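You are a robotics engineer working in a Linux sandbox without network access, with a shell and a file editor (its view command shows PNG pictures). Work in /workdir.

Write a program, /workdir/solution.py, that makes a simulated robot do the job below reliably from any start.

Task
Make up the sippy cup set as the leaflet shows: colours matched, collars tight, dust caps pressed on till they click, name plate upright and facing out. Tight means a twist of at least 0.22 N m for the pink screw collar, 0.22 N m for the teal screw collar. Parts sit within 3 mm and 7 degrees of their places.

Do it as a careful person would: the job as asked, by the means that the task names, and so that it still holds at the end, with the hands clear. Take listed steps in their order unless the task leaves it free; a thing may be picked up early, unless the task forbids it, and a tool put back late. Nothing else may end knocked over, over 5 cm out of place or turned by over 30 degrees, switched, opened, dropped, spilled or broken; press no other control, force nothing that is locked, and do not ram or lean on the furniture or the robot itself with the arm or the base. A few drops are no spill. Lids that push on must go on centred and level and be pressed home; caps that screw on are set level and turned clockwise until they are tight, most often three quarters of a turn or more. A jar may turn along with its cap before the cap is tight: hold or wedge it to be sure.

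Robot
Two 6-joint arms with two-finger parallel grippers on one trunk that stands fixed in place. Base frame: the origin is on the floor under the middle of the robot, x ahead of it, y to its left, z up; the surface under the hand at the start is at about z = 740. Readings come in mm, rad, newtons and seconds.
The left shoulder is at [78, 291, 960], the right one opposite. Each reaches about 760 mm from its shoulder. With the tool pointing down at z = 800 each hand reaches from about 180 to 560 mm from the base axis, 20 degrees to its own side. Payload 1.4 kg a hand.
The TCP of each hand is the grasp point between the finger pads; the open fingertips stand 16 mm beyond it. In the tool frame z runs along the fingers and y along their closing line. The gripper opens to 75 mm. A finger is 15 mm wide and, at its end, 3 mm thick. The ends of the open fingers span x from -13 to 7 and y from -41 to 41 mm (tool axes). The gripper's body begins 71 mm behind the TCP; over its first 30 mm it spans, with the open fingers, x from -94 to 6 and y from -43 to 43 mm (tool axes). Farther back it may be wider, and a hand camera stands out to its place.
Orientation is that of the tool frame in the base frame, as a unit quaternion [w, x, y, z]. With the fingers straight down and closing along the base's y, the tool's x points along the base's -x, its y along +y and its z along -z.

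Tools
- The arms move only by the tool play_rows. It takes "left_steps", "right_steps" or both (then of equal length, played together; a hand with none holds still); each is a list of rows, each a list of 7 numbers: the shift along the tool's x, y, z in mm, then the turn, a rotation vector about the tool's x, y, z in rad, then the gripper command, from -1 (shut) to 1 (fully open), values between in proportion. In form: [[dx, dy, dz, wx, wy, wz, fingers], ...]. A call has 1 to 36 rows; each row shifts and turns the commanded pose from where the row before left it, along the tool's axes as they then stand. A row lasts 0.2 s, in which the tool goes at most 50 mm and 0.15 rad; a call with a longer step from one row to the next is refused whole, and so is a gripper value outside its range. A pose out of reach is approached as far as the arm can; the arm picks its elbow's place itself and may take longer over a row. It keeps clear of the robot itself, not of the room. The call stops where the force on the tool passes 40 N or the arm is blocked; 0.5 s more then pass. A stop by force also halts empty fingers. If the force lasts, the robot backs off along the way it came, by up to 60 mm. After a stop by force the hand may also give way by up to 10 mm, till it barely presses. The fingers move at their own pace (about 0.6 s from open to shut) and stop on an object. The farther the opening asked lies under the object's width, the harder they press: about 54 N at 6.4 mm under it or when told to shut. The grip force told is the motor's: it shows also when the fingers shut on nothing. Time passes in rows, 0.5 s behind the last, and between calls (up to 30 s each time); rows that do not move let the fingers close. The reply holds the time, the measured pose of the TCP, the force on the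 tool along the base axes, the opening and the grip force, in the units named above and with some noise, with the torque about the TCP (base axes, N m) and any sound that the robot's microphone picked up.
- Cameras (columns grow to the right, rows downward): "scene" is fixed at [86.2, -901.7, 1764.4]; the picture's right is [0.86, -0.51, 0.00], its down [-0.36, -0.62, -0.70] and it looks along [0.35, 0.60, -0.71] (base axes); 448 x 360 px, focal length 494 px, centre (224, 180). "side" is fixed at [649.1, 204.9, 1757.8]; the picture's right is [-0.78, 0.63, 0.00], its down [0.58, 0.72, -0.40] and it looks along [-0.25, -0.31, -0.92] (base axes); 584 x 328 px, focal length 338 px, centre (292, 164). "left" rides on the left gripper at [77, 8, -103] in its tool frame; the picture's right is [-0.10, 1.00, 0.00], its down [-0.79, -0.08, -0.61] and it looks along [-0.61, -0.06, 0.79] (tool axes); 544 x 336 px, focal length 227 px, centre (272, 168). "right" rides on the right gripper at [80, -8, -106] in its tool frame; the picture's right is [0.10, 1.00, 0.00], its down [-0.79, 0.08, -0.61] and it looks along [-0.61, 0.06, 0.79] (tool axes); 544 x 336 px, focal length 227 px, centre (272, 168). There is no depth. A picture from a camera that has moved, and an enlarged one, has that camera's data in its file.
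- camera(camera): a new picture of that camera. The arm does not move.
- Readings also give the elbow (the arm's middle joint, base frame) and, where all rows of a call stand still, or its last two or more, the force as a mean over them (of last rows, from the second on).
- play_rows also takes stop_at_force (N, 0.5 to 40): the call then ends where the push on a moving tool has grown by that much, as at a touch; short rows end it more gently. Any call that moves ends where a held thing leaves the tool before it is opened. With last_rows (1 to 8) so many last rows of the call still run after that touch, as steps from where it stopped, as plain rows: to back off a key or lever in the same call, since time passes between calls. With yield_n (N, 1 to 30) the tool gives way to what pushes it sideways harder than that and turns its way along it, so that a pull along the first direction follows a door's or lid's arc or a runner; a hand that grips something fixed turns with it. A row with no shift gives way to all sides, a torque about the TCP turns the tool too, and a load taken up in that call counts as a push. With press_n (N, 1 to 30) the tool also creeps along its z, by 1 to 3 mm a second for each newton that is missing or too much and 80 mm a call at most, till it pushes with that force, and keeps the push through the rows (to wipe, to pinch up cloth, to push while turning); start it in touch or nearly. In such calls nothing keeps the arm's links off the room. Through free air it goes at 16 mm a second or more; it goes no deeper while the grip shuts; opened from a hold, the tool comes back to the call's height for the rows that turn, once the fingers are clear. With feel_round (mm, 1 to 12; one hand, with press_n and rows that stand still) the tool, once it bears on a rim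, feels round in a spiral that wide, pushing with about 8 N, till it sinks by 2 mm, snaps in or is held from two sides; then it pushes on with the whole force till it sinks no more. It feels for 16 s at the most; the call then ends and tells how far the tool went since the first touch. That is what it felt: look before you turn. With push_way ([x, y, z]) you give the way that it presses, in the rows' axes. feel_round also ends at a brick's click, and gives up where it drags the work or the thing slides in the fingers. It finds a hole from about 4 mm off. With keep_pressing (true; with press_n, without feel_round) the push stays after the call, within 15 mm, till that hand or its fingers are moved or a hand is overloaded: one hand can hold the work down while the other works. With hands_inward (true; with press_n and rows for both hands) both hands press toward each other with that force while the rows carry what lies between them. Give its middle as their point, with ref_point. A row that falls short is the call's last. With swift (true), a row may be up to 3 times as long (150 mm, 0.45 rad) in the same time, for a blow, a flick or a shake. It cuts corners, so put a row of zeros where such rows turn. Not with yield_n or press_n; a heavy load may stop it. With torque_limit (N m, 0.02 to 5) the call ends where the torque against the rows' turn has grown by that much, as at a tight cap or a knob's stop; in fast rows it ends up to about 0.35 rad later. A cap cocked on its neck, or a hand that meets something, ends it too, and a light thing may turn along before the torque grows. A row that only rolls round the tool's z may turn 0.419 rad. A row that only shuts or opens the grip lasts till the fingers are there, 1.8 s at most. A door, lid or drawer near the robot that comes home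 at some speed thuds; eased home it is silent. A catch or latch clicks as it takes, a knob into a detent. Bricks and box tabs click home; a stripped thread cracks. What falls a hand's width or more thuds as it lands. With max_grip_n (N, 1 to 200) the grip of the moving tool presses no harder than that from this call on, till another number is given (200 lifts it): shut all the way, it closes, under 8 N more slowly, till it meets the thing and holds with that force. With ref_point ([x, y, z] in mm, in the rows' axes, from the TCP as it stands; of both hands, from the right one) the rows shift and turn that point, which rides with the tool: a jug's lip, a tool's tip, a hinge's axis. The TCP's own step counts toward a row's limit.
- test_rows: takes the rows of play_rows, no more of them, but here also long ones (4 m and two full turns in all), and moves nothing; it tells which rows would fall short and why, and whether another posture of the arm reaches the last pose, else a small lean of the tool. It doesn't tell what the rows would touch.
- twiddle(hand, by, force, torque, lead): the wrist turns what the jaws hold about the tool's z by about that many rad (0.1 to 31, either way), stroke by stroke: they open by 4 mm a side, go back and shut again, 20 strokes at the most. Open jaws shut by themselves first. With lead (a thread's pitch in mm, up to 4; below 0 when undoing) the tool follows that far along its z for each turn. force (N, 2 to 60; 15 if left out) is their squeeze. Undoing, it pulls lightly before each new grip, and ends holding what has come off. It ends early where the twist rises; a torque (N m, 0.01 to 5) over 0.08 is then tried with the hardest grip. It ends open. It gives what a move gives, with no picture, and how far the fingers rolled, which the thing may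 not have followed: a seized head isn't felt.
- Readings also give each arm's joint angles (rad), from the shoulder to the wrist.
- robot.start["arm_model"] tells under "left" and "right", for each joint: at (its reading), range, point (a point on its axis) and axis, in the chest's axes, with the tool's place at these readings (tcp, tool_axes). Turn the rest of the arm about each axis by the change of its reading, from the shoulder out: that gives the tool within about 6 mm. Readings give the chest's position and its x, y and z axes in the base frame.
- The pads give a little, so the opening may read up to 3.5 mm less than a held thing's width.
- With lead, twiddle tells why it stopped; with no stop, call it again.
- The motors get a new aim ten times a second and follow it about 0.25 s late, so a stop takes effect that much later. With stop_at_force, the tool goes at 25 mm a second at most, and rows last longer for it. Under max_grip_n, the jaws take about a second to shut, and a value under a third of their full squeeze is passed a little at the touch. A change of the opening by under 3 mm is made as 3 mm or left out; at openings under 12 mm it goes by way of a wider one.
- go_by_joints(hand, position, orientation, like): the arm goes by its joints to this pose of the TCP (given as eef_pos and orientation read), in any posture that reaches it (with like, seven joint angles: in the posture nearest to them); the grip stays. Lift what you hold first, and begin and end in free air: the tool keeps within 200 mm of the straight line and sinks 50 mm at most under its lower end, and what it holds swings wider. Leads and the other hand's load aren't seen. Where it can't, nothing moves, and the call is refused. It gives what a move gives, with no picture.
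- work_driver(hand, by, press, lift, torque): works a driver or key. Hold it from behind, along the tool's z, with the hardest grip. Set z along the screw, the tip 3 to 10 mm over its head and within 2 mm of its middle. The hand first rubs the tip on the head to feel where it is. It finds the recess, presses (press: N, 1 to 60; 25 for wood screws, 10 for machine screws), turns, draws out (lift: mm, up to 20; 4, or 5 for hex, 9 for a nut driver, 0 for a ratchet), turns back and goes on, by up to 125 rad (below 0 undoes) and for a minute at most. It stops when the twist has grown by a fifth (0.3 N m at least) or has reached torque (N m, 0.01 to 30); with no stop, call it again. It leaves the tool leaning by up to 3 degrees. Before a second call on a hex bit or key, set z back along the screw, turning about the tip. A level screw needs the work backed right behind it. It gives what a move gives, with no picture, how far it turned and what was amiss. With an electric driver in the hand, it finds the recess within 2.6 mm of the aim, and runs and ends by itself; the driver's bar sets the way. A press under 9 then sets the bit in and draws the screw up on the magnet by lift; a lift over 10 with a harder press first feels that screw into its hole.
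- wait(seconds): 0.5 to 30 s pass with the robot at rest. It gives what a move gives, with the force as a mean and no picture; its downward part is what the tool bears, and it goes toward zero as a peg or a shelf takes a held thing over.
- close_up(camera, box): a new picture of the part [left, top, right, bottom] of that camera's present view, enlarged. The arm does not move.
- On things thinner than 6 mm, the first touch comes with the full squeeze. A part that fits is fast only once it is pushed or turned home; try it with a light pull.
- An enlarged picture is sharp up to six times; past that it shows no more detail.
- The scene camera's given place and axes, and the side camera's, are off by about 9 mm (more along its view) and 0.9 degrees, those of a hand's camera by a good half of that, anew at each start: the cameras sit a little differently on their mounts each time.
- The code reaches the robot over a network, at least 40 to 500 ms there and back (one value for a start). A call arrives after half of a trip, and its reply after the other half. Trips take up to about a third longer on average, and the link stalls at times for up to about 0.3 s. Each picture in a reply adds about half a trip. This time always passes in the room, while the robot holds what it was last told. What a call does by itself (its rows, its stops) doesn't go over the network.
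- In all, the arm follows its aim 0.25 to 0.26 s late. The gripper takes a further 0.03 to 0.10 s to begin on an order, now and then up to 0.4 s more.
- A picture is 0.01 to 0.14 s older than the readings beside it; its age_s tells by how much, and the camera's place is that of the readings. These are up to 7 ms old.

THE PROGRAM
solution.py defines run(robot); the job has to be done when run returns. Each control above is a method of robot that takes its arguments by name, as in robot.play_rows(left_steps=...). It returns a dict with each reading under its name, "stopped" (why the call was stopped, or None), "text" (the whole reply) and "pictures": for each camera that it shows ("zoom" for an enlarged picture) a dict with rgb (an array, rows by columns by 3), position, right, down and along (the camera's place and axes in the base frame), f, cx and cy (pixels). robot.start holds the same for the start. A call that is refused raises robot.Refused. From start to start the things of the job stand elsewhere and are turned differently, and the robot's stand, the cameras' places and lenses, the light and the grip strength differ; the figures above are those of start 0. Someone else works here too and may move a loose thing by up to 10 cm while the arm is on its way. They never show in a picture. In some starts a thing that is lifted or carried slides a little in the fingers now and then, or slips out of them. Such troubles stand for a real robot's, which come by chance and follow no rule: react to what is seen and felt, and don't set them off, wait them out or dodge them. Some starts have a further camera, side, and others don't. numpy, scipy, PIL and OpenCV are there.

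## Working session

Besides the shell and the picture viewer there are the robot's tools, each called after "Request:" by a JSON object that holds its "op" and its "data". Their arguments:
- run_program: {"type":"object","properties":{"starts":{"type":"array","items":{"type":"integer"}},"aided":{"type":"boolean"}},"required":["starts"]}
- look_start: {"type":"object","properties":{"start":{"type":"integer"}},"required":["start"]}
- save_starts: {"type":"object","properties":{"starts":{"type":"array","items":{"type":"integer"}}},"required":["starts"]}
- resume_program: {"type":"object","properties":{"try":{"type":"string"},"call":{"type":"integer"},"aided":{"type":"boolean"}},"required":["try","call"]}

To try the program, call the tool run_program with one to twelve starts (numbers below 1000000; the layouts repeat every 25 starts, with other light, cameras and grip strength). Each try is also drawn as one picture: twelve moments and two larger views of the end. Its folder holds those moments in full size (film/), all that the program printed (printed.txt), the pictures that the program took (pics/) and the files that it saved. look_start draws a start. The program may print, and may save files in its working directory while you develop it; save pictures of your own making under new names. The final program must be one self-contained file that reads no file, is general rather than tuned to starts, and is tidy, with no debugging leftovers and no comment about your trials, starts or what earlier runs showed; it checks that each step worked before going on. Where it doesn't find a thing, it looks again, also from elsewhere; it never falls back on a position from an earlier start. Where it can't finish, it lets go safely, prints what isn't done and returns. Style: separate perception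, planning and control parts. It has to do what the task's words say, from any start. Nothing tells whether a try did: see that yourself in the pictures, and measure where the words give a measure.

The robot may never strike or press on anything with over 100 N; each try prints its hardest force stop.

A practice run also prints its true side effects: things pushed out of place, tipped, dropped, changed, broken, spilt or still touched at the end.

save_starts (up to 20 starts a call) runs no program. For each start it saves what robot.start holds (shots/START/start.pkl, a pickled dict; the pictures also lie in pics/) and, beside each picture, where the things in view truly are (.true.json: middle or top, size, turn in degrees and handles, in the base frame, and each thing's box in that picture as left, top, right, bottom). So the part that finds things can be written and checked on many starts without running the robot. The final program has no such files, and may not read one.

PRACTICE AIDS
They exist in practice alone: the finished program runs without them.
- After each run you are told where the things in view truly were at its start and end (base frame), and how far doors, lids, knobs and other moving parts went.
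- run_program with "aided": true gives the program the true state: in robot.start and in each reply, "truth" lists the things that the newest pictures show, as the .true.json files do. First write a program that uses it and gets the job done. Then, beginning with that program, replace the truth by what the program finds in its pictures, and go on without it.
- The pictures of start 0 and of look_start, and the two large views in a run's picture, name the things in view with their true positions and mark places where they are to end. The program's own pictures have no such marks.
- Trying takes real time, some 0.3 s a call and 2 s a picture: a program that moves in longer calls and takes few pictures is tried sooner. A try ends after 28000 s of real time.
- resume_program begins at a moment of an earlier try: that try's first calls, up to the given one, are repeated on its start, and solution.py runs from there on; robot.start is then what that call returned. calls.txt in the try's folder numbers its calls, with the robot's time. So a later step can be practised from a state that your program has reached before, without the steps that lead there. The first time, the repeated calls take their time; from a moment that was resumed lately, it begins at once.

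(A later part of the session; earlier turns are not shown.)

```bash
cd /workdir && cat src/80_job.py src/90_run.py src/72_hand.py
```

```text
# ======================================================================
# The job.
# ======================================================================

# Where each hand looks from: x, y to its own side, z, yaw to its own side and outward tilt in degrees.
LOOKOUTS = [(305, 250, 980, 0, 0), (305, 430, 980, 10, 0), (305, 70, 980, -10, 3),
            (440, 250, 975, 0, 25), (430, 70, 975, -10, 25), (440, 420, 975, 5, 25)]
MOST_MOVES = 24
# How many mishaps a step may have before the other colour gets its turn, round by round.
PATIENCE = (1, 2, 3)


class Job:
    """Each step is a method that makes one move toward its end and tells whether that is reached."""

    def __init__(self, robot):
        self.scene = Scene()
        self.hands = {side: Hand(robot, side, self.scene) for side in ("left", "right")}
        self.planners = {side: hand.planner for side, hand in self.hands.items()}
        self.threads, self.clicked = {}, set()
        # A fit that has nothing to go on raises a ValueError.
        self.mishaps = Mishap, robot.Refused, ValueError

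    def use(self, side):
        """Gives a hand, with the other one out of its way."""
        for hand in self.hands.values():
            if hand.side != side:
                hand.park()
        return self.hands[side]

    def choose(self, plan, what):
        """The hand for which a planning function gives the least cost, and what it planned."""
        plans = {side: plan(planner) for side, planner in self.planners.items()}
        side = min(plans, key=lambda s: plans[s][0] + 2 * self.hands[s].parked)
        if np.isinf(plans[side][0]):
            raise Mishap(f"no hand can {what}")
        return self.use(side), plans[side][1]

    # ---- taking stock

    def shoot(self, hand, swerve=0):
        """Pictures of a hand's side of the table, each with the arm's reading."""
        hand.open()
        shots = []
        for x, y, z, yaw, tilt in LOOKOUTS:
            reading = pointing((x, hand.sign * y - 1.5 * swerve, z), (hand.sign * yaw + swerve) * DEG, tilt * DEG)
            tool = hand.eye.calibration.tool(reading)
            if np.isfinite(hand.planner.strain(tool[None], slack=1.0)[0]):
                hand.travel(tool, within=25)
                shots.append((hand.eye.picture(), hand.arm.reading))
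        return shots

    def overviews(self, swerve):
        return [hand.eye.overview(*shot) for hand in map(self.use, self.hands) for shot in self.shoot(hand, swerve)]

    def first_views(self):
        """Looks the table over with both hands, and learns the cameras, the board's place and the clutter."""
        shots = []
        for hand in map(self.use, self.hands):
            own = self.shoot(hand)
            hand.eye.adapt([picture for picture, _ in own])
            shots += [(hand.eye, picture, reading) for picture, reading in own]
        self.scene.put(Thing("board", "board", guess_board([eye.view(picture) for eye, picture, _ in shots])))
        views = [eye.overview(picture, reading) for eye, picture, reading in shots]
        self.scene.clutter = Clutter(views)
        return views

    def survey(self):
        """Finds all the loose things. Where a part is missing, it looks from other sides as well."""
        views = self.overviews(0) if "board" in self.scene.things else self.first_views()
        self.scene.take_stock(views)
        for swerve in (35, -35):
            if any(thing.kind != "block" for thing in self.scene.missing()):
                views += self.overviews(swerve)
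                self.scene.take_stock(views)

    def part(self, name):
        if name not in self.scene.things:
            raise Mishap(f"the {name} is not to be seen")
        return self.scene.things[name]

    def inspect(self, thing, steps=(), axis=None):
        hand, viewpoint = self.choose(lambda planner: planner.viewpoint(thing, axis), f"look at the {thing.name}")
        hand.inspect(thing, viewpoint, steps)

    # ---- steps

    def seat(self, thing):
        """What a part goes on, and its pose in the frame of that."""
        self.scene.carry_riders()
        anchor, seat = self.scene.seat(thing)
        return self.part(anchor), seat

    def place(self, kind, colour):
        """Brings a part to its seat, by way of other places and the other hand if need be."""
        thing = self.part(f"{colour} {kind}".strip())
        if thing.name in self.scene.riders:
            return True
        anchor, seat = self.seat(thing)
        if not sits(thing, anchor.pose @ seat):
            move = plan_move(thing, anchor.pose @ seat, self.scene, self.planners)
            if move is None:
                raise Mishap(f"no hand can bring the {thing.name} to its place")
            hand = self.use(move.side)
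            hand.take(thing, move.grasp)
            if not move.final:
                self.put_by(hand, move.pose)
                return False
            thing = hand.set_down(anchor, seat)
            if kind != "plate" and hand.eye.look(thing, steps=ASKEW) and sits(thing, anchor.pose @ seat):
                return self.mount(thing)
        self.inspect(thing, askew(thing), thing.pose[:3, 1] if kind == "plate" else None)
        return sits(thing, anchor.pose @ seat) and self.mount(thing)

    def mount(self, thing):
        anchor, seat = self.seat(thing)
        spin = heading(thing.pose) - heading(anchor.pose) if thing.kind == "ring" else 0
        self.scene.mount(thing, turned(anchor.pose @ seat, UP * spin))
        return True

    def put_by(self, hand, pose):
        anchor = support(pose, self.scene)
        thing = hand.set_down(anchor, inv(anchor.pose) @ pose)
        if thing.kind == "plate":
            hand.look(thing)
        else:
            hand.look(thing, ASKEW)
            self.scene.put(stood(thing, self.scene.others(thing)))

    def screw_on(self, colour):
        name = f"{colour} collar"
        if name not in self.scene.riders:
            self.threads[colour] = Thread()
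        if not self.place("collar", colour):
            return False
        collar, cup, thread = self.part(name), self.part(f"{colour} cup"), self.threads[colour]
        hand, (grasp, angle) = self.choose(lambda planner: planner.turn(collar, -STROKE), f"turn the {name}")
        screw(hand, collar, grasp, -angle, thread)
        hand.look(collar)
        height = (collar.pose - cup.pose)[2, 3]
        self.scene.mount(collar, shifted(cup.pose, UP * height))
        if thread.tight and height > COLLAR_DOWN + 3:
            thread.twists.clear()
        return thread.tight

    def square_ring(self, colour):
        """Turns a ring until its handles run along the stand."""
        ring = self.part(f"{colour} ring")
        self.inspect(ring)
        angle = wrap(heading(self.part("stand").pose) - heading(ring.pose), np.pi)
        cup, seat = self.seat(ring)
        self.scene.mount(ring, turned(cup.pose @ seat, -UP * angle))
        if abs(angle) < 3 * DEG:
            return True
        hand, (grasp, angle) = self.choose(lambda planner: planner.turn(ring, angle), f"turn the {ring.name}")
        swivel(hand, ring, grasp, angle)
        self.scene.mount(ring, turned(ring.pose, UP * angle))
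        return False

    def cap_on(self, colour):
        name = f"{colour} cap"
        with self.listening(name):
            if not self.place("cap", colour):
                return False
        if name not in self.clicked:
            cap = self.part(name)
            hand, poke = self.choose(lambda planner: planner.best(cap, POKES), f"press the {name}")
            with self.listening(name):
                press_on(hand, cap, poke)
        if name not in self.clicked:
            del self.scene.riders[name]
            raise Mishap(f"the {name} did not click")
        return True

    @contextlib.contextmanager
    def listening(self, name):
        """Notes a part as clicked home if a click is heard meanwhile."""
        before = [hand.arm.clicks for hand in self.hands.values()]
        try:
            yield
        finally:
            if before != [hand.arm.clicks for hand in self.hands.values()]:
                self.clicked.add(name)

    # ---- carrying the steps out

    def free_hands(self):
        """Sets down whatever is held and backs both hands off."""
        for hand in self.hands.values():
            if hand.held:
                with contextlib.suppress(*self.mishaps):
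                    hand.rise(hand.handling.lift)
            if hand.held:
                stations = sorted(way_stations(hand.load, self.scene), key=lambda pose: hand.best_hold(pose)[0])
                for pose in stations[:2] + [hand.source]:
                    with contextlib.suppress(*self.mishaps):
                        if hand.held:
                            self.put_by(hand, pose)
            with contextlib.suppress(*self.mishaps):
                if hand.held:
                    hand.abandon()
                hand.withdraw()

    def achieve(self, step, colour, patience):
        """Repeats a step until it is done or has had so many mishaps. Tells whether it got done."""
        for _ in range(MOST_MOVES):
            try:
                if self.scene.stale:
                    self.survey()
                if step(colour):
                    return True
            except self.mishaps as mishap:
                print(f"Taking stock: {mishap}.")
                self.free_hands()
                patience, self.scene.stale = patience - 1, True
                if not patience:
                    break
        return False

    def make_up(self):
        """Does the leaflet's steps in their order. Gives those that are not done."""
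        stages = [("put the {} cup into its well", functools.partial(self.place, "cup"), COLOURS),
                  ("put on the {} handle ring", functools.partial(self.place, "ring"), COLOURS),
                  ("put a spout on the {} cup", functools.partial(self.place, "spout"), COLOURS),
                  ("screw the {} collar tight", self.screw_on, COLOURS),
                  ("turn the {} handles along the stand", self.square_ring, COLOURS),
                  ("put the name plate into its slot", functools.partial(self.place, "plate"), [""]),
                  ("press on the {} dust cap", self.cap_on, COLOURS),
                  ("leave the {} handles along the stand", self.square_ring, COLOURS)]
        undone, stuck = [], set()
        for words, step, colours in stages:
            left = [colour for colour in colours if colour not in stuck]
            for patience in PATIENCE:
                left = [colour for colour in left if not self.achieve(step, colour, patience)]
            undone += [words.format(colour) for colour in colours if colour in left or colour in stuck]
            if step != self.square_ring:
                stuck.update(left)
        return undone

    def clear_off(self):
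        self.free_hands()
        for hand in self.hands.values():
            with contextlib.suppress(*self.mishaps):
                hand.park()
def run(robot):
    job = Job(robot)
    try:
        undone = job.make_up()
    finally:
        job.clear_off()
    print("Not done: " + "; ".join(undone) + "." if undone else "The sippy cup set is made up.")
# ======================================================================
# Control: a hand, moved by where it truly is.
# ======================================================================

class Mishap(Exception):
    """A step did not go as planned; the job takes stock and tries again."""


class Hand:
    """An arm with its gripper and its camera.

    A held thing has its pose in the tool frame. A seat is a pose in the frame of an anchor, the thing it is on.
    """

    def __init__(self, robot, side, scene):
        self.side, self.sign, self.scene = side, 1 if side == "left" else -1, scene
        self.arm = Arm(robot, side)
        self.eye = Eye(robot, self.arm, scene)
        self.planner = Planner(self.eye.calibration.true_linkage, scene)
        self.grasp = self.handling = self.held = self.source = None
        self.grip_gap, self.parked = 0.0, False

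    @property
    def load(self):
        """The held thing as it lies in the room."""
        return self.held.at(self.eye.tool @ self.held.pose)

    def look(self, target=None, steps=(), spot=None):
        if not self.eye.look(target, self.held, steps, spot):
            raise Mishap(f"the {target.name} is not where it should be")

    def failure(self, tool, words):
        """A mishap that is blamed on a tool pose, so that the next try is made differently."""
        self.planner.failures.append(tool)
        return Mishap(words)

    def check(self, stopped, goal=None):
        """Raises a mishap if a move that should have met nothing lost its load or stopped short of its goal."""
        if self.held and self.arm.gap < 0.6 * self.grip_gap:
            name, self.held = self.held.name, None
            raise Mishap(f"the {name} slipped out of the fingers")
        if stopped:
            raise self.failure(self.eye.tool if goal is None else goal, f"the {self.side} arm stopped short")

    # ---- moving

    def follow(self, tools, pace):
        self.check(self.arm.go([self.eye.reading_for(tool) for tool in tools], pace=pace), tools[-1])

    def glide(self, tool, within=1.0):
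        """Goes straight to a pose and settles on it."""
        wanted = self.eye.reading_for(tool)
        for _ in range(7):
            miss = difference(wanted, self.arm.reading)
            if length(miss[:3] * [1, 1, 0.7]) < within and length(miss[3:]) < max(within, 0.8) * DEG:
                return
            self.check(self.arm.go([wanted], pace=14.0) or self.arm.is_bumping, tool)
        self.check(length(difference(wanted, self.arm.reading)[:3]) > within + 5, tool)

    def rise(self, height):
        self.glide(shifted(self.eye.tool, UP * height), within=2.5)

    def travel(self, tool, within=2.0):
        """Goes to a pose through free air."""
        body = gripper_skin(round(self.arm.gap))
        body = np.vstack([body, self.held.skin[::3]]) if self.held else body
        for margin, pace in ((25, 40.0), (12, 20.0), (4, 10.0)):
            path = self.planner.path(self.eye.tool, tool, body, margin)
            if path is not None:
                self.eye.fix, self.parked = np.eye(4), False
                self.follow(path, pace)
                return self.glide(tool, within)
        raise self.failure(tool, f"the {self.side} arm has no free way")

    def park(self):
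        if not self.parked:
            self.travel(self.eye.calibration.tool(pointing((230, self.sign * 430, 1000), self.sign * 0.5, 0)), 15)
            self.parked = True

    def open(self, gap=OPENING):
        self.held, jaws = None, 2 * gap / OPENING - 1
        if jaws != self.arm.jaws:
            self.arm.jaws = jaws
            self.check(self.arm.play(rest=2))

    def inspect(self, thing, viewpoint, steps=()):
        self.open()
        self.travel(viewpoint, within=6)
        self.look(thing, steps)

    # ---- taking

    def approach(self, thing, grasp):
        """Brings the fingers to a thing, making sure on the way of where it lies."""
        planned, self.handling = thing.pose @ grasp.tool, HANDLING[thing.kind]
        self.open(grasp.opening)
        self.travel(backed(planned, self.handling.stand_off), within=3)
        for distance in (14, 0):
            self.look(thing, () if thing.name in self.scene.riders or thing.kind == "plate" else PUSHED)
            if self.scene.stale:
                raise Mishap("something has been moved")
            miss = difference(thing.pose @ grasp.tool, planned)
            if length(miss[:3]) > 10 or length(miss[3:]) > 12 * DEG:
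                raise Mishap(f"the {thing.name} lies differently")
            self.grasp = grasp
            self.glide(backed(thing.pose @ grasp.tool, distance), within=1.5 if distance else 1.0)

    def grip(self, thing, grasp, force):
        self.approach(thing, grasp)
        self.arm.jaws = -1.0
        self.check(self.arm.play(rest=3, max_grip_n=force))
        self.grip_gap = self.arm.gap
        if not max(grasp.width - 5, 1) < self.grip_gap < grasp.width + 5:
            raise self.failure(self.eye.tool, f"the fingers missed the {thing.name}")

    def withdraw(self):
        """Opens the fingers and backs them away from what they were at."""
        grasp, self.grasp = self.grasp, None
        if grasp:
            self.open(grasp.opening)
            self.glide(backed(self.eye.tool, self.handling.stand_off), within=3)

    def take(self, thing, grasp):
        """Grips a thing and lifts it."""
        self.grip(thing, grasp, HANDLING[thing.kind].squeeze)
        held = inv(self.eye.tool) @ thing.pose
        held = shifted(held, [0, -apply(held @ grasp.tool, PAD_MIDDLE)[1], 0])
        swing = 0.7 if thing.kind == "plate" else 4
        self.held, self.source = thing.at(held, spread((1.5, 0.7, 1.5), (2.5, swing, 1.5))), thing.pose
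        self.scene.remove(thing)
        self.rise(self.handling.lift)
        self.look()

    # ---- setting down

    def best_hold(self, pose, spin=True):
        """The cost of setting the held thing down at a pose, and which of its like ways round is best for that."""
        kind = self.held.kind
        yaws = np.arange(0, 360, 360 if not spin or kind == "plate" else 5 if kind in ROUND else 180) * DEG
        holds = [self.grasp.as_held(self.held.pose @ level_frame(0, 0, 0, yaw)) for yaw in yaws]
        thing = self.held.at(shifted(pose, UP * self.handling.drop))
        cost, hold = self.planner.best(thing, holds, self.handling.lift - self.handling.drop, slack=1.0)
        return cost, inv(hold.tool)

    def over(self, anchor, seat, height):
        """The tool pose that has the held thing at a height over a seat."""
        return shifted(anchor.pose @ seat, UP * height) @ inv(self.held.pose)

    def look_at_seat(self, anchor, seat):
        steps = () if anchor.name in self.scene.riders else PUSHED
        self.look(None if anchor.kind == "board" else anchor, steps, (anchor.pose @ seat)[:3, 3])

    def line_up(self, anchor, seat, height, within):
        """Brings the held thing to a height over its seat, by sight."""
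        for _ in range(4):
            self.look_at_seat(anchor, seat)
            miss = difference(shifted(anchor.pose @ seat, UP * height), self.load.pose)
            askew = length(miss[3:5] if self.held.kind in ROUND else miss[3:])
            if length(miss[:2]) < within and abs(miss[2]) < 2 and askew < 1.5 * DEG:
                return
            if askew > 10 * DEG and np.isinf(self.best_hold(anchor.pose @ seat, spin=False)[0]):
                raise Mishap(f"the {self.held.name} has swung round in the fingers")
            self.glide(self.over(anchor, seat, height), within=0.8 * within)

    def lower(self, anchor, seat, height, firmness=15.0):
        """Lowers the held thing over its seat in short steps, and wiggles it if it lags, until it is borne up."""
        wanted, sag = self.eye.reading_for(self.over(anchor, seat, height)), self.arm.sag
        fall, free = self.arm.reading[2, 3] - wanted[2, 3], self.arm.force[2]
        offsets = [UP * above for above in np.linspace(fall, 0, int(abs(fall) / 3.2) + 2)[1:]]
        for i, offset in enumerate(offsets + list(1.5 * compass(8)[::3])):
            if offset[:2].any() and self.arm.reading[2, 3] < wanted[2, 3] + 1.2:
                return
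            self.check(self.arm.go([shifted(wanted, offset)], pace=2.5))
            free = free if i else max(free, self.arm.force[2])
            if self.arm.force[2] > free + firmness:
                break
        self.arm.sag = sag

    def drop_in(self, anchor, seat, firmness):
        self.line_up(anchor, seat, self.handling.entry, 2.0 if anchor.kind == "board" else 0.8)
        self.lower(anchor, seat, self.handling.drop, firmness)

    def peck(self, anchor, seat, stops, corner):
        """Dips the plate's corner at its slot, each time by the same way less the last miss. Tells if it went in."""
        readings = [self.eye.reading_for(self.over(anchor, *stop)) for stop in stops]
        for _ in range(6):
            with self.arm.touching():
                self.check(self.arm.go(readings, pace=3.0))
            self.look_at_seat(anchor, seat)
            _, aside, height = apply(inv(anchor.pose @ seat) @ self.load.pose, corner)
            if height + 2 * abs(aside) < SLOT_DEPTH - 2:
                return True
            mend = -np.sign(aside) * max(0.8 * abs(aside), 0.6) * (anchor.pose @ seat)[:3, 1]
            readings = [shifted(reading, mend) for reading in readings]
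        return False

    def slot_in(self, anchor, seat, firmness):
        """Puts one lower corner of the plate into its slot, slides it to the slot's end and lowers the other one."""
        end = np.sign(apply(inv(self.held.pose), CAMERA_AT)[0])
        corner = [end * PLATE_SIZE[0] / 2, 0, 0]

        def cocked(degrees, inside):
            return seat @ shifted(turned(np.eye(4), [0, end * degrees * DEG, 0], corner), [-end * inside, 0, 0])

        self.line_up(anchor, cocked(7, 4), self.handling.entry, 1.2)
        stops = (cocked(7, 4), 24), (cocked(7, 10), 24), (cocked(7, 4), 20), (cocked(7, 4), 7)
        if self.peck(anchor, seat, stops, corner):
            for degrees in (7, 1):
                with self.arm.touching():
                    self.follow([self.over(anchor, cocked(degrees, -5), 8)], 2.5)
            self.lower(anchor, cocked(0, -2), self.handling.drop, firmness)

    def set_down(self, anchor, seat):
        """Carries the held thing to a seat and lets go of it there. Gives the thing as it then lies."""
        cost, self.held.pose = self.best_hold(anchor.pose @ seat)
        if np.isinf(cost):
            raise Mishap(f"the {self.held.name} cannot be set down as it is held")
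        self.travel(self.over(anchor, seat, self.handling.lift))
        self.line_up(anchor, seat, self.handling.lift, 1.5)
        self.lower(anchor, seat, self.handling.entry)
        for firmness in (7, 10, 13):
            (self.slot_in if self.held.kind == "plate" else self.drop_in)(anchor, seat, firmness)
            self.look_at_seat(anchor, seat)
            if sits(self.load, shifted(anchor.pose @ seat, UP * self.handling.drop)):
                thing = self.held.at(anchor.pose @ seat, spread(1.5, 3))
                thing = self.scene.put(seated(thing, thing.pose) if thing.kind == "plate" else thing)
                self.withdraw()
                return thing
            self.rise(max(self.handling.entry - (self.load.pose - anchor.pose @ seat)[2, 3], 4))
        raise self.failure(self.eye.tool, f"the {self.held.name} will not go home")

    def abandon(self):
        """Lowers the held thing until it meets something, and lets go."""
        self.arm.play([shifted(self.arm.aim, UP * (TABLE_Z - self.load.skin[:, 2].min()))], 5.0, stop_at_force=8)
        self.withdraw()
```

```bash
cd /workdir && cat src/46_finding.py src/47_tracking.py src/48_scene.py src/49_eye.py
```

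```text
# ======================================================================
# Perception: finding a thing in located pictures, however it lies.
# ======================================================================

# How each kind can come to rest: its tilt about its own x in degrees, and how many headings to try.
RESTS = {
    "stand": [(0, 72)],
    "block": [(0, 1)],
    "cup": [(0, 1), (70, 16), (90, 16), (180, 1)],
    "ring": [(0, 24), (35, 18), (62, 24), (180, 24)],
    "spout": [(0, 1), (22, 6), (50, 8), (120, 12)],
    "collar": [(0, 1), (18, 6), (90, 8), (162, 6), (180, 1)],
    "cap": [(0, 1), (20, 6), (90, 8), (160, 6), (180, 1)],
    "plate": [(90, 24), (-90, 24)],
}
CELL = 6.0
CELLS = np.stack(np.meshgrid(np.arange(180, 800, CELL), np.arange(-720, 720, CELL), [0], indexing="ij"), -1)[:, :, 0]


def clearance(P, things, table=True, enough=50.0):
    """How far each point is from these things and the table, up to enough."""
    gaps = np.minimum(P[..., 2] - TABLE_Z, enough) if table else np.full(P.shape[:-1], float(enough))
    for thing in things:
        offset = P - thing.middle
        near = np.einsum("...i,...i", offset, offset) < (thing.shape.radius + enough) ** 2
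        if near.any():
            gaps[near] = np.minimum(gaps[near], thing.distance(P[near]))
    return gaps


def colour_map(views, colour, z):
    """For each cell of the table, the share of views that show this colour at height z."""
    P = CELLS + [0, 0, z]
    votes, seen = np.zeros(P.shape[:2]), np.full(P.shape[:2], 0.6)
    for view in views:
        uv, depth = view.project(P)
        weight = view.shows(P) * (depth < 520)
        votes += weight * view.sample(view.tint(colour), uv)
        seen += weight
    return votes / seen


class Clutter:
    """The big cream things at the back of the table (the leaflet, baskets), as a wall that slopes away."""

    RIM_HEIGHT, MARGIN = 85.0, 4.0

    def __init__(self, views):
        cream = (colour_map(views, "cream", BOARD_Z) > 0.4) & (CELLS[..., 0] > 350)
        labels = ndimage.label(ndimage.binary_opening(cream, np.ones((3, 3))))[0]
        zone = np.zeros(cream.shape, np.uint8)
        for label in range(1, labels.max() + 1):
            cells = np.argwhere(labels == label)[:, ::-1].astype(np.int32)
            if np.ptp(cells, axis=0).max() * CELL > 100:
                cv2.fillConvexPoly(zone, cv2.convexHull(cells), 1)
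        zone = np.maximum.accumulate(zone, axis=0)
        zone[-1] = 1
        self.outside = (ndimage.distance_transform_edt(1 - zone) - ndimage.distance_transform_edt(zone)) * CELL

    def beside(self, P):
        cell = np.clip(np.round((P[..., :2] - CELLS[0, 0, :2]) / CELL), 0, np.array(CELLS.shape[:2]) - 1).astype(int)
        return self.outside[cell[..., 0], cell[..., 1]]

    def distance(self, P):
        return self.beside(P) - self.MARGIN + np.maximum(P[..., 2] - TABLE_Z - self.RIM_HEIGHT, 0) * 0.6


def hunches(thing, views, others, clutter, most=5):
    """Places where a patch of the thing's colour and size shows from most sides, the likeliest first."""
    size = min(thing.shape.radius, 60) / CELL
    patches = []
    for z in TABLE_Z + np.array([10, 20] if thing.kind == "spout" else [12, 30, 55]):
        share = colour_map(views, thing.colour, z) ** 2 * (clearance(CELLS + [0, 0, z], others) > 2)
        around = cv2.GaussianBlur(share, (0, 0), size * 1.3)
        patches.append(cv2.GaussianBlur(share * (clutter.outside > 2 * CELL), (0, 0), size / 2) - around)
    patch = np.max(patches, axis=0)
    peaks = (patch == ndimage.maximum_filter(patch, 7)) & (patch > max(0.001, 0.05 * patch.max()))
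    return CELLS[peaks][np.argsort(-patch[peaks])[:most]] + [0, 0, TABLE_Z + 30]


def best_views(views, place, others, most=4):
    """The views that show most of the room about a place, and from near."""
    P = place + np.array(list(itertools.product((-20, 0, 20), (-20, 0, 20), (-8, 12))))
    worth = np.array([v.sees(P, others).mean() ** 2 * v.f ** 0.5 / length(v.eye - place) for v in views])
    return [views[i] for i in np.argsort(-worth)[:most] if worth[i] > 0.15 * worth.max()]


def paint(thing, view):
    """Sample points of a thing, and the colour that they should have in this view."""
    P = thing.shape.sparse
    P = apply(thing.pose, P[P[:, 2] < CUP_SHOULDER - 8])
    from_behind = thing.kind == "plate" and apply(inv(thing.pose), view.eye)[1] > 0
    return P, "wood" if from_behind else thing.colour


def colour_share(thing, views, others):
    right, seen = 0.0, 10.0
    for view in views:
        P, colour = paint(thing, view)
        P = P[view.sees(P, [other for other in others if other.name != thing.name])]
        if len(P):
            right, seen = right + view.sample(view.tint(colour), view.project(P)[0]).sum(), seen + len(P)
    return right / seen


def best_step(thing, steps, views, others=(), blur=2.0):
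    """Of many small steps, the one that best lays a thing on the edges and on its colour: the score and the pose."""
    edges, colours, edge_count, colour_count = np.zeros(len(steps)), np.zeros(len(steps)), 3, 10
    pivot = thing.hub[:3, 3]
    for view in views:
        zoom = view.f / 230
        P, T = thing.outline(view, others, (7 + thing.shape.radius / 12) * zoom ** 0.7)
        if len(P):
            edges += edge_scores(view, P, T, stepped(P, steps, pivot), blur * zoom ** 0.7)
            edge_count += len(P)
        P, colour = paint(thing, view)
        P = P[:60][view.sees(P[:60], others)]
        if len(P):
            colours += view.sample(view.tint(colour), view.project(stepped(P, steps, pivot))[0]).sum(1)
            colour_count += len(P)
    scores = edges / edge_count + 0.7 * colours / colour_count
    return scores.max(), thing.after(steps[scores.argmax()])


def settled(thing, doubt, views, others=(), reach=3.0):
    """Fits a thing that may be as far from its pose as the doubt says. Gives the fit's quality and the thing."""
    for share in (0.5, 0.25):
        thing = thing.at(best_step(thing, draws(doubt * share ** 2, 500), views, others, 1.5)[1], doubt)
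    return Fit(views, [thing], others).run(reach).quality(thing), thing


def rough_pose(thing, tilt, count, place, levels, views):
    """The best pose near a place, on one of these levels, for one way that the thing can rest; and its score."""
    grid = np.arange(-24, 25, 4.0) * (3.5 if thing.kind == "stand" else 1.5 if thing.shape.radius > 50 else 1)
    steps = np.array(list(itertools.product(grid, grid, np.subtract(levels, TABLE_Z), [0], [0], [0])))
    trials = []
    for yaw in np.arange(count if thing.kind != "ring" or tilt % 180 else count // 2) * 2 * np.pi / count:
        R = rot(UP * yaw) @ rot([tilt * DEG, 0, 0])
        foot = np.r_[(place - R @ thing.shape.middle)[:2], TABLE_Z - (thing.shape.skin @ R[2]).min()]
        trials.append(best_step(thing.at(frame(foot, R)), steps, views))
    return max(trials, key=lambda r: r[0])


def landed(thing, views, others):
    """The thing moved away from the cameras by as much as it floats, since blur makes it look too near."""
    away = unit(sum(unit(thing.middle - view.eye) for view in views))
    gap = np.clip(clearance(thing.skin, others).min(), 0, 9)
    return thing.at(shifted(thing.pose, away * gap / max(-away[2], 0.6)))


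def stood(thing, others):
    """The thing with its doubt, and set exactly level where it plainly stands on a level."""
    if lean(thing.pose) < 7 * DEG and thing.kind not in ("ring", "plate"):
        for level in (TABLE_Z, BOARD_Z):
            pose = turned(thing.pose, rotvec(rot_between(thing.pose[:3, 2], UP)), thing.middle)
            if abs(pose[2, 3] - level) < 3:
                pose[2, 3] = level
                gap = clearance(thing.at(pose).skin, [o for o in others if o.kind == "board"]).min()
                if abs(gap) < 0.5:
                    return thing.at(pose, spread((2.5, 2.5, 0.1), (0.05, 0.05, 2)))
    return thing.at(thing.pose, spread(2, 3))


def rated(thing, views, others):
    """Fits a thing from very near its pose. Gives how believable the fit is, and the thing."""
    quality = Fit(views, [thing], others).run(2).quality(thing)
    if any(other.kind == thing.kind and length(other.middle - thing.middle) < 20 for other in others):
        return 0.0, thing
    gap = clearance(thing.skin, others).min()
    hover = max(abs(gap) if thing.kind == "block" else gap, TABLE_Z - thing.skin[:, 2].min())
    plain = {"spout": 0.3, "plate": 0.3, "cup": 0.45}.get(thing.kind, 0.6)
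    usual = 1.0 if lean(thing.pose) < 35 * DEG else 0.8
    return usual * quality * min(1, colour_share(thing, views, others) / plain) * ramp(hover, 14, 3), thing


def judge(thing, views, others, reach, turn):
    """Fits and rates a thing from a rough pose, or from an exact one if reach is 0."""
    if not reach:
        return rated(thing, views, others)
    thing = settled(thing, spread(reach, turn), views, others, reach * 0.6)[1]
    return max((rated(stood(guess, others), views, others) for guess in (thing, landed(thing, views, others))),
               key=lambda r: r[0])


def candidates(thing, views, others, places):
    """Believable poses of a thing near these places, with their scores, the best first."""
    rough = []
    for place in places:
        near, levels = best_views(views, place, others), [TABLE_Z, BOARD_Z]
        levels += [t.pose[2, 3] + STAND_SIZE[2] for t in others if t.kind == "stand" and t.distance(place[None]) < 20]
        for tilt, count in RESTS[thing.kind] if near else ():
            score, pose = rough_pose(thing, tilt, count, place, levels, near)
            rough.append((score * (1.2 if tilt < 30 else 1), pose, near))
    rough = sorted(rough, key=lambda r: -r[0])[:8]
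    reach, turn = {"stand": (12, 3), "block": (6, 3)}.get(thing.kind, (6, 12))
    return sorted((judge(thing.at(pose), near, others, reach, turn) for _, pose, near in rough), key=lambda r: -r[0])
# ======================================================================
# Perception: following a thing whose pose is roughly known.
# ======================================================================

def compass(count):
    return circle((0, 0, 0), 1.0, 2 * np.pi / (count + 0.5))[0]


# Steps that a thing may have made unseen: pushed aside, caught askew on its seat, spun round, swung in the fingers.
PUSHED = [np.r_[way * mm, 0, 0, 0] for way in compass(8) for mm in (9, 18)]
PUSHED += [np.r_[0, 0, 0, UP * degrees * DEG] for degrees in (-8, 8)]
ASKEW = [np.r_[0, 0, mm, way * degrees * DEG] for way in compass(8) for mm, degrees in ((4, 12), (9, 25), (18, 12))]
ASKEW += [np.r_[0, 0, mm, 0, 0, 0] for mm in (0, 8, 16, 24)] + PUSHED[:-2:4]
SPUN = [np.r_[0, 0, 0, UP * degrees * DEG] for degrees in range(-90, 90, 10)]
SWUNG = [np.r_[0, 0, mm, 0, degrees * DEG, 0] for mm in (0, 7) for degrees in (0, -12, 12, -25, 25, -40, 40)]
SWUNG += [np.r_[0, 0, 0, degrees * DEG, 0, 0] for degrees in (-12, 12)]


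def askew(thing):
    """The steps by which a part may be caught askew on its seat. The plate can only be so in its own plane."""
    if thing.kind != "plate":
        return ASKEW
    along, across = level_frame(0, 0, 0, heading(thing.pose))[:3, :2].T
    return [np.r_[along * mm + UP * lift, across * degrees * DEG]
            for mm in (-8, 0, 8) for lift, degrees in ((0, 0), (7, -9), (7, 9), (14, 0))]


def searched(thing, steps, doubt, views, others):
    """Fits a thing that may have made any of these steps. Gives the best fit's quality and the thing."""
    starts = [thing.at(thing.after(step)) for step in steps]
    rough = sorted((best_step(start, draws(doubt, 400), views, others, 2.5) for start in starts), key=lambda r: -r[0])
    return max((settled(thing.at(pose), doubt, views, others) for _, pose in rough[:4]), key=lambda r: r[0])


def spun(ring, views, others):
    """The pose of a ring that may have spun on its cup: that in which most of its edges are found and fewest missed."""
    def score(yaw):
        outlines = [(view, *ring.at(ring.pose @ level_frame(0, 0, 0, yaw)).outline(view, others)) for view in views]
        return sum(edge_scores(view, P, T, P[None], 2.0 * (view.f / 230) ** 0.5)[0] - len(P) / 2
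                   for view, P, T in outlines if len(P)) - abs(yaw)

    return ring.pose @ level_frame(0, 0, 0, max(np.radians(np.arange(-90, 90, 3)), key=score))


def clearly_better(quality, than):
    return quality > max(1.15 * than + 0.02, BELIEVABLE)


def track_held(held, view, mount, others):
    """The quality of a held thing's fit and its pose in the tool frame."""
    tool = view.pose @ inv(mount)
    others = [other.at(inv(tool) @ other.pose) for other in others]
    view, trial = copy.copy(view), held.at(held.pose, held.doubt)
    view.pose, trial.pivot = mount, apply(inv(held.pose), PAD_MIDDLE)
    quality = Fit([view], [trial], others).run(2.5).quality(trial)
    # The plate is seen edge on, so that many far poses fit it about as well as the true one.
    if held.kind != "plate" or quality < 0.35:
        far_quality, far = searched(trial, SWUNG, spread((4, 1, 4), (3, 6, 3)), [view], others)
        if clearly_better(far_quality, quality):
            return far_quality, far.pose
    return quality, trial.pose


def track(thing, steps, views, ground, others, camera_doubt):
    """Fits a thing near its known pose or after one of these steps, and the camera to it and the things of the ground.

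    Gives the fit's quality and what doubt is left about the camera.
    """
    offset = lever(thing.middle - views[0].eye)
    doubt = thing.doubt + offset @ camera_doubt @ offset.T
    trial, expected = thing.at(thing.pose, doubt), thing.hub
    trial.pose = best_step(trial, draws(doubt, 600), views[:1], others, 1.5)[1]
    quality = Fit(views[:1], [trial], others).run(2.5).quality(trial)
    if steps and quality < PLAIN_FIT:
        free = np.linalg.pinv(steps, 1e-5) @ steps
        far_quality, far = searched(thing, steps, doubt + free @ spread(2.5, 5) @ free, views[:1], others)
        if clearly_better(far_quality, quality):
            quality, trial, expected = far_quality, far, nudged(expected, free @ difference(far.hub, expected))
    if quality < 0.7 * BELIEVABLE:
        return quality, camera_doubt
    trial.doubt = thing.doubt
    fit = Fit(views, [trial, *ground], [trial, *others], 4 * camera_doubt, priors={trial.name: expected}).run(1.5)
    thing.pose = trial.pose
    return quality, fit.doubt()


def has_strayed(thing, view, others):
    """Whether a view plainly shows that a thing is no longer where it was."""
    if length(thing.middle - view.eye) > 400 or len(thing.outline(view, others)[0]) < 25:
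        return False
    trial = thing.at(thing.pose, spread(2, 2))
    return Fit([view], [trial], others).run(4).quality(trial) < 0.9 * BELIEVABLE


def sits(thing, pose):
    """Whether a thing is at a pose, as nearly as a look can tell. The plate's slot holds it lengthwise."""
    miss = apply(inv(pose), thing.pose[:3, 3]) * (0.4 if thing.kind == "plate" else 1, 1, 1)
    return length(miss) < 3.5 and angle_between(thing.pose[:3, 2], pose[:3, 2]) < 9 * DEG
# ======================================================================
# Perception: all that is known about the table.
# ======================================================================

COLOURS = ("teal", "pink")
# How much a part may differ from where its seat says it is, along and about its own axes.
PLAY = {"ring": spread((1, 1, 0.5), (0.5, 0.5, 4)), "collar": spread((1, 1, 1.5), (0.2, 0.2, 1)),
        "cap": spread(1, (2, 2, 1)), "plate": spread((0.5, 0.7, 0.2), (1.5, 0.2, 0.3))}
NO_PLAY = spread((1, 1, 0.2), (0.1, 0.1, 1))


def seated(thing, pose):
    """A thing on a seat, with the play that it has there."""
    axes = linalg.block_diag(pose[:3, :3], pose[:3, :3])
    return thing.at(pose, axes @ PLAY.get(thing.kind, NO_PLAY) @ axes.T)


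def is_over(thing, base, size):
    return np.all(np.abs(apply(inv(base.pose), thing.middle)[:2]) < np.array(size[:2]) / 2)


def holder_seats(scene):
    return [scene.things["board"].pose @ level_frame(*HOLDER_AT, yaw) for yaw in (0, np.pi)]


def kit():
    """The things to find, the big ones first because they hide the others. A spout is named after its cup."""
    things = [Thing("stand", "stand", colour="wood")]
    things += [Thing(f"block {n}", "block", colour="wood") for n in (1, 2)]
    for kind, shade in (("cup", "pale "), ("ring", ""), ("collar", ""), ("cap", "pale ")):
        things += [Thing(f"{colour} {kind}", kind, colour=shade + colour) for colour in COLOURS]
    things += [Thing(f"{colour} spout", "spout", colour="white") for colour in COLOURS]
    return things + [Thing("plate", "plate", colour="purple")]


class Scene:
    """The things whose place is known, by name. The parts that are in the set ride on the stand."""

    def __init__(self):
        self.things, self.riders, self.clutter = {}, {}, Clutter([])
        self.strayed, self.stale = set(), True

    def others(self, *things):
        names = [thing.name for thing in things]
        return [other for other in self.things.values() if other.name not in names]

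    def put(self, thing):
        known = self.things.setdefault(thing.name, thing)
        known.pose, known.doubt = thing.pose, thing.doubt
        return known

    def remove(self, thing):
        self.things.pop(thing.name, None)
        self.riders.pop(thing.name, None)

    def mount(self, thing, pose):
        self.put(seated(thing, pose))
        self.riders[thing.name] = inv(self.things["stand"].pose) @ pose

    def carry_riders(self):
        for name, seat in self.riders.items():
            self.things[name].pose = self.things["stand"].pose @ seat

    def stack(self, thing):
        """A thing, and the parts of the set that stand on it if it is the stand or a cup."""
        riders = [self.things[name] for name in self.riders if name != thing.name]
        if thing.kind == "cup" and thing.name in self.riders:
            return [thing] + [rider for rider in riders if rider.name.split()[0] == thing.name.split()[0]]
        return [thing] + riders * (thing.kind == "stand")

    def is_on_stand(self, thing):
        stand = self.things.get("stand", thing)
        return stand is not thing and is_over(thing, stand, STAND_SIZE)

    def move_board(self, motion):
        """Notes that the board has slid, with all that is on it."""
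        board = self.things["board"]
        for thing in [thing for thing in self.others() if is_over(thing, board, BOARD_SIZE)]:
            thing.pose = motion @ thing.pose

    def watch(self, view, target, load):
        """Notes that the scene is stale if a bystander has left its place, once for each of them."""
        for thing in self.others():
            loose = thing.kind not in ("board", "plate") and thing.name not in self.riders
            if loose and thing is not target and thing.name not in self.strayed:
                if has_strayed(thing, view, self.others() + load):
                    self.strayed.add(thing.name)
                    self.stale = True

    def seat(self, thing):
        """The name of what a part goes on, and the part's pose in the frame of that."""
        colour = thing.name.split()[0]
        if thing.kind == "plate":
            return "stand", frame((0, SLOT_Y, SLOT_FLOOR))
        if thing.kind == "cup":
            return "stand", frame((*WELLS[colour], WELL_FLOOR))
        anchor, height = SEATS[thing.kind]
        return f"{colour} {anchor}", frame(UP * height)

    def searches(self, thing, views):
        """Ever wider searches for a thing. Each gives the score that is good enough for it, and its finds."""
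        others = self.others(thing)

        def tried(guesses, reach, turn=2):
            seen = [(guess, best_views(views, guess.middle, others)) for guess in guesses]
            return [judge(guess, near, others, reach, turn) for guess, near in seen if near]

        anchor, seat = self.seat(thing) if thing.kind not in ("stand", "block") else (None, None)
        seats = [self.things[anchor].pose @ seat] if anchor in {"stand", *self.riders} & self.things.keys() else []
        if thing.kind == "plate":
            yield 1.2 * BELIEVABLE, tried([seated(thing, pose) for pose in holder_seats(self) + seats], 0)
        poses = [self.things[thing.name].pose] if thing.name in self.things else []
        if thing.kind == "block":
            poses += [frame((*t.middle[:2], BOARD_Z)) for t in others if t.kind == "ring" and t.name not in self.riders]
        yield 1.5 * BELIEVABLE, tried(map(thing.at, poses), 2.5)
        yield BELIEVABLE, candidates(thing, views, others, hunches(thing, views, others, self.clutter))
        for on_seat in map(thing.at, seats):
            steps = askew(on_seat) + SPUN * (thing.kind == "ring")
            yield BELIEVABLE, tried([thing.at(on_seat.after(step)) for step in steps], 3, 5)

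    def find(self, thing, views):
        """Looks for a thing in located pictures, and notes where it is or that it is missing."""
        best = BELIEVABLE, None
        for enough, finds in self.searches(thing, views):
            best = max([best, *finds], key=lambda find: find[0])
            if best[0] > enough:
                break
        if best[1]:
            self.put(best[1])
        elif not (thing.kind == "stand" and self.riders):
            self.remove(thing)

    def take_stock(self, views):
        """Finds all the loose things, and then once more those that were hidden by the others."""
        for thing in kit():
            if thing.name not in self.riders:
                self.find(thing, views)
            self.carry_riders()
        for thing in self.missing():
            self.find(thing, views)
        self.stale = False

    def missing(self):
        return [thing for thing in kit() if thing.name not in self.things]
# ======================================================================
# Perception: what a hand's camera tells.
# ======================================================================

class Eye:
    """The camera on one hand. It keeps track of where that hand truly is."""

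    def __init__(self, robot, arm, scene):
        self.robot, self.arm, self.scene = robot, arm, scene
        told_mount = inv(arm.reading) @ View(robot.start["pictures"][arm.side]).pose
        self.calibration = Calibration(arm.linkage, told_mount)
        self.balance, self.fix = 1.0, np.eye(4)

    @property
    def tool(self):
        return self.fix @ self.calibration.tool(self.arm.reading)

    def reading_for(self, tool):
        return self.calibration.reading(inv(self.fix) @ tool)

    def picture(self):
        return self.robot.camera(camera=self.arm.side)["pictures"][self.arm.side]

    def adapt(self, pictures):
        """Learns the camera's colour cast and its seat on the hand, from pictures taken with open fingers."""
        self.balance = np.median([white_balance(picture["rgb"]) for picture in pictures], axis=0)
        self.calibration.fit_mount([View(picture, None, self.balance) for picture in pictures])

    def view(self, picture, pose=None):
        view = View(picture, pose, self.balance)
        view.block_gripper(self.calibration.mount, self.arm.gap)
        return view

    def locate(self, picture, reading, others):
        """Makes a view of a picture by finding its camera from the board. Gives it with the camera's doubt."""
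        prior, doubt = self.calibration.camera(reading)
        view, board = self.view(picture, prior), self.scene.things["board"]
        fit = locate_camera(view, board, others, doubt)
        slide = board_slide(view, prior, board, others, doubt, fit) if self.calibration.is_learned else None
        if slide is not None:
            self.scene.move_board(slide)
            view.pose = prior
            fit = locate_camera(view, board, others, doubt)
        return view, fit.doubt()

    def overview(self, picture, reading):
        view, doubt = self.locate(picture, reading, self.scene.others())
        self.calibration.learn(reading, view.pose, doubt)
        return view

    def close_up(self, view, P):
        """An enlarged view of these points."""
        uv = view.project(P)[0]
        middle, half = (uv.min(0) + uv.max(0)) / 2, np.maximum(np.ptp(uv, axis=0) / 2 + 14, 45)
        middle = np.clip(middle, 30, view.size - 30)
        box = [int(v) for v in (*np.maximum(middle - half, 0), *np.minimum(middle + half, view.size))]
        return self.view(self.robot.close_up(camera=self.arm.side, box=box)["pictures"]["zoom"], view.pose)

    def follow(self, stack, steps, views, load, doubt):
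        """Tracks a thing, with others that stand on it. Gives the fit's quality and the camera's doubt."""
        scene, thing = self.scene, stack[0]
        whole, ground = grouped(stack), [scene.things["board"]]
        if scene.is_on_stand(thing):
            rest = grouped([part for part in scene.stack(scene.things["stand"]) if part not in stack])
            ground.append(rest.at(rest.pose))
        quality, doubt = track(whole, steps, views, ground, scene.others(*stack) + load, doubt)
        thing.pose = unspun(whole.pose, thing.pose) if thing.kind in ROUND else whole.pose
        if thing.kind == "stand":
            scene.carry_riders()
        return quality, doubt

    def look(self, target=None, held=None, steps=(), spot=None):
        """Measures the camera, a held thing and a target, near a spot on it. Tells whether the target is there."""
        scene, mount = self.scene, self.calibration.mount
        load = [held.at(self.tool @ held.pose)] if held else []
        view, doubt = self.locate(self.picture(), self.arm.reading, scene.others() + load)
        if target and scene.is_on_stand(target):
            doubt = self.follow(scene.stack(scene.things["stand"]), PUSHED, [view], load, doubt)[1]
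        P = [apply(view.pose @ inv(mount), held.skin)] if held else []
        if target:
            P.append(target.skin if spot is None else target.skin[np.linalg.norm(target.skin - spot, axis=1) < 55])
        views = [self.close_up(view, np.vstack(P)), view]
        if held:
            held.pose = track_held(held, views[0], mount, scene.others())[1]
            load = [held.at(view.pose @ inv(mount) @ held.pose)]
        there = True
        if target:
            if target.kind == "ring" and target.name in scene.riders:
                target.pose = spun(target, views, scene.others())
            stack = scene.stack(target) if target.kind == "cup" else [target]
            quality, doubt = self.follow(stack, steps, views, load, doubt)
            there = quality >= BELIEVABLE * (0.7 if target.name in scene.riders else 1)
            if target.name not in scene.riders and target.kind not in ("stand", "spout", "plate"):
                there = there and colour_share(target, views[:1], scene.others() + load) > 0.15
        scene.watch(view, target, load)
        self.calibration.learn(self.arm.reading, view.pose, doubt)
        self.fix = view.pose @ inv(self.calibration.camera(self.arm.reading)[0])
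        return there
```

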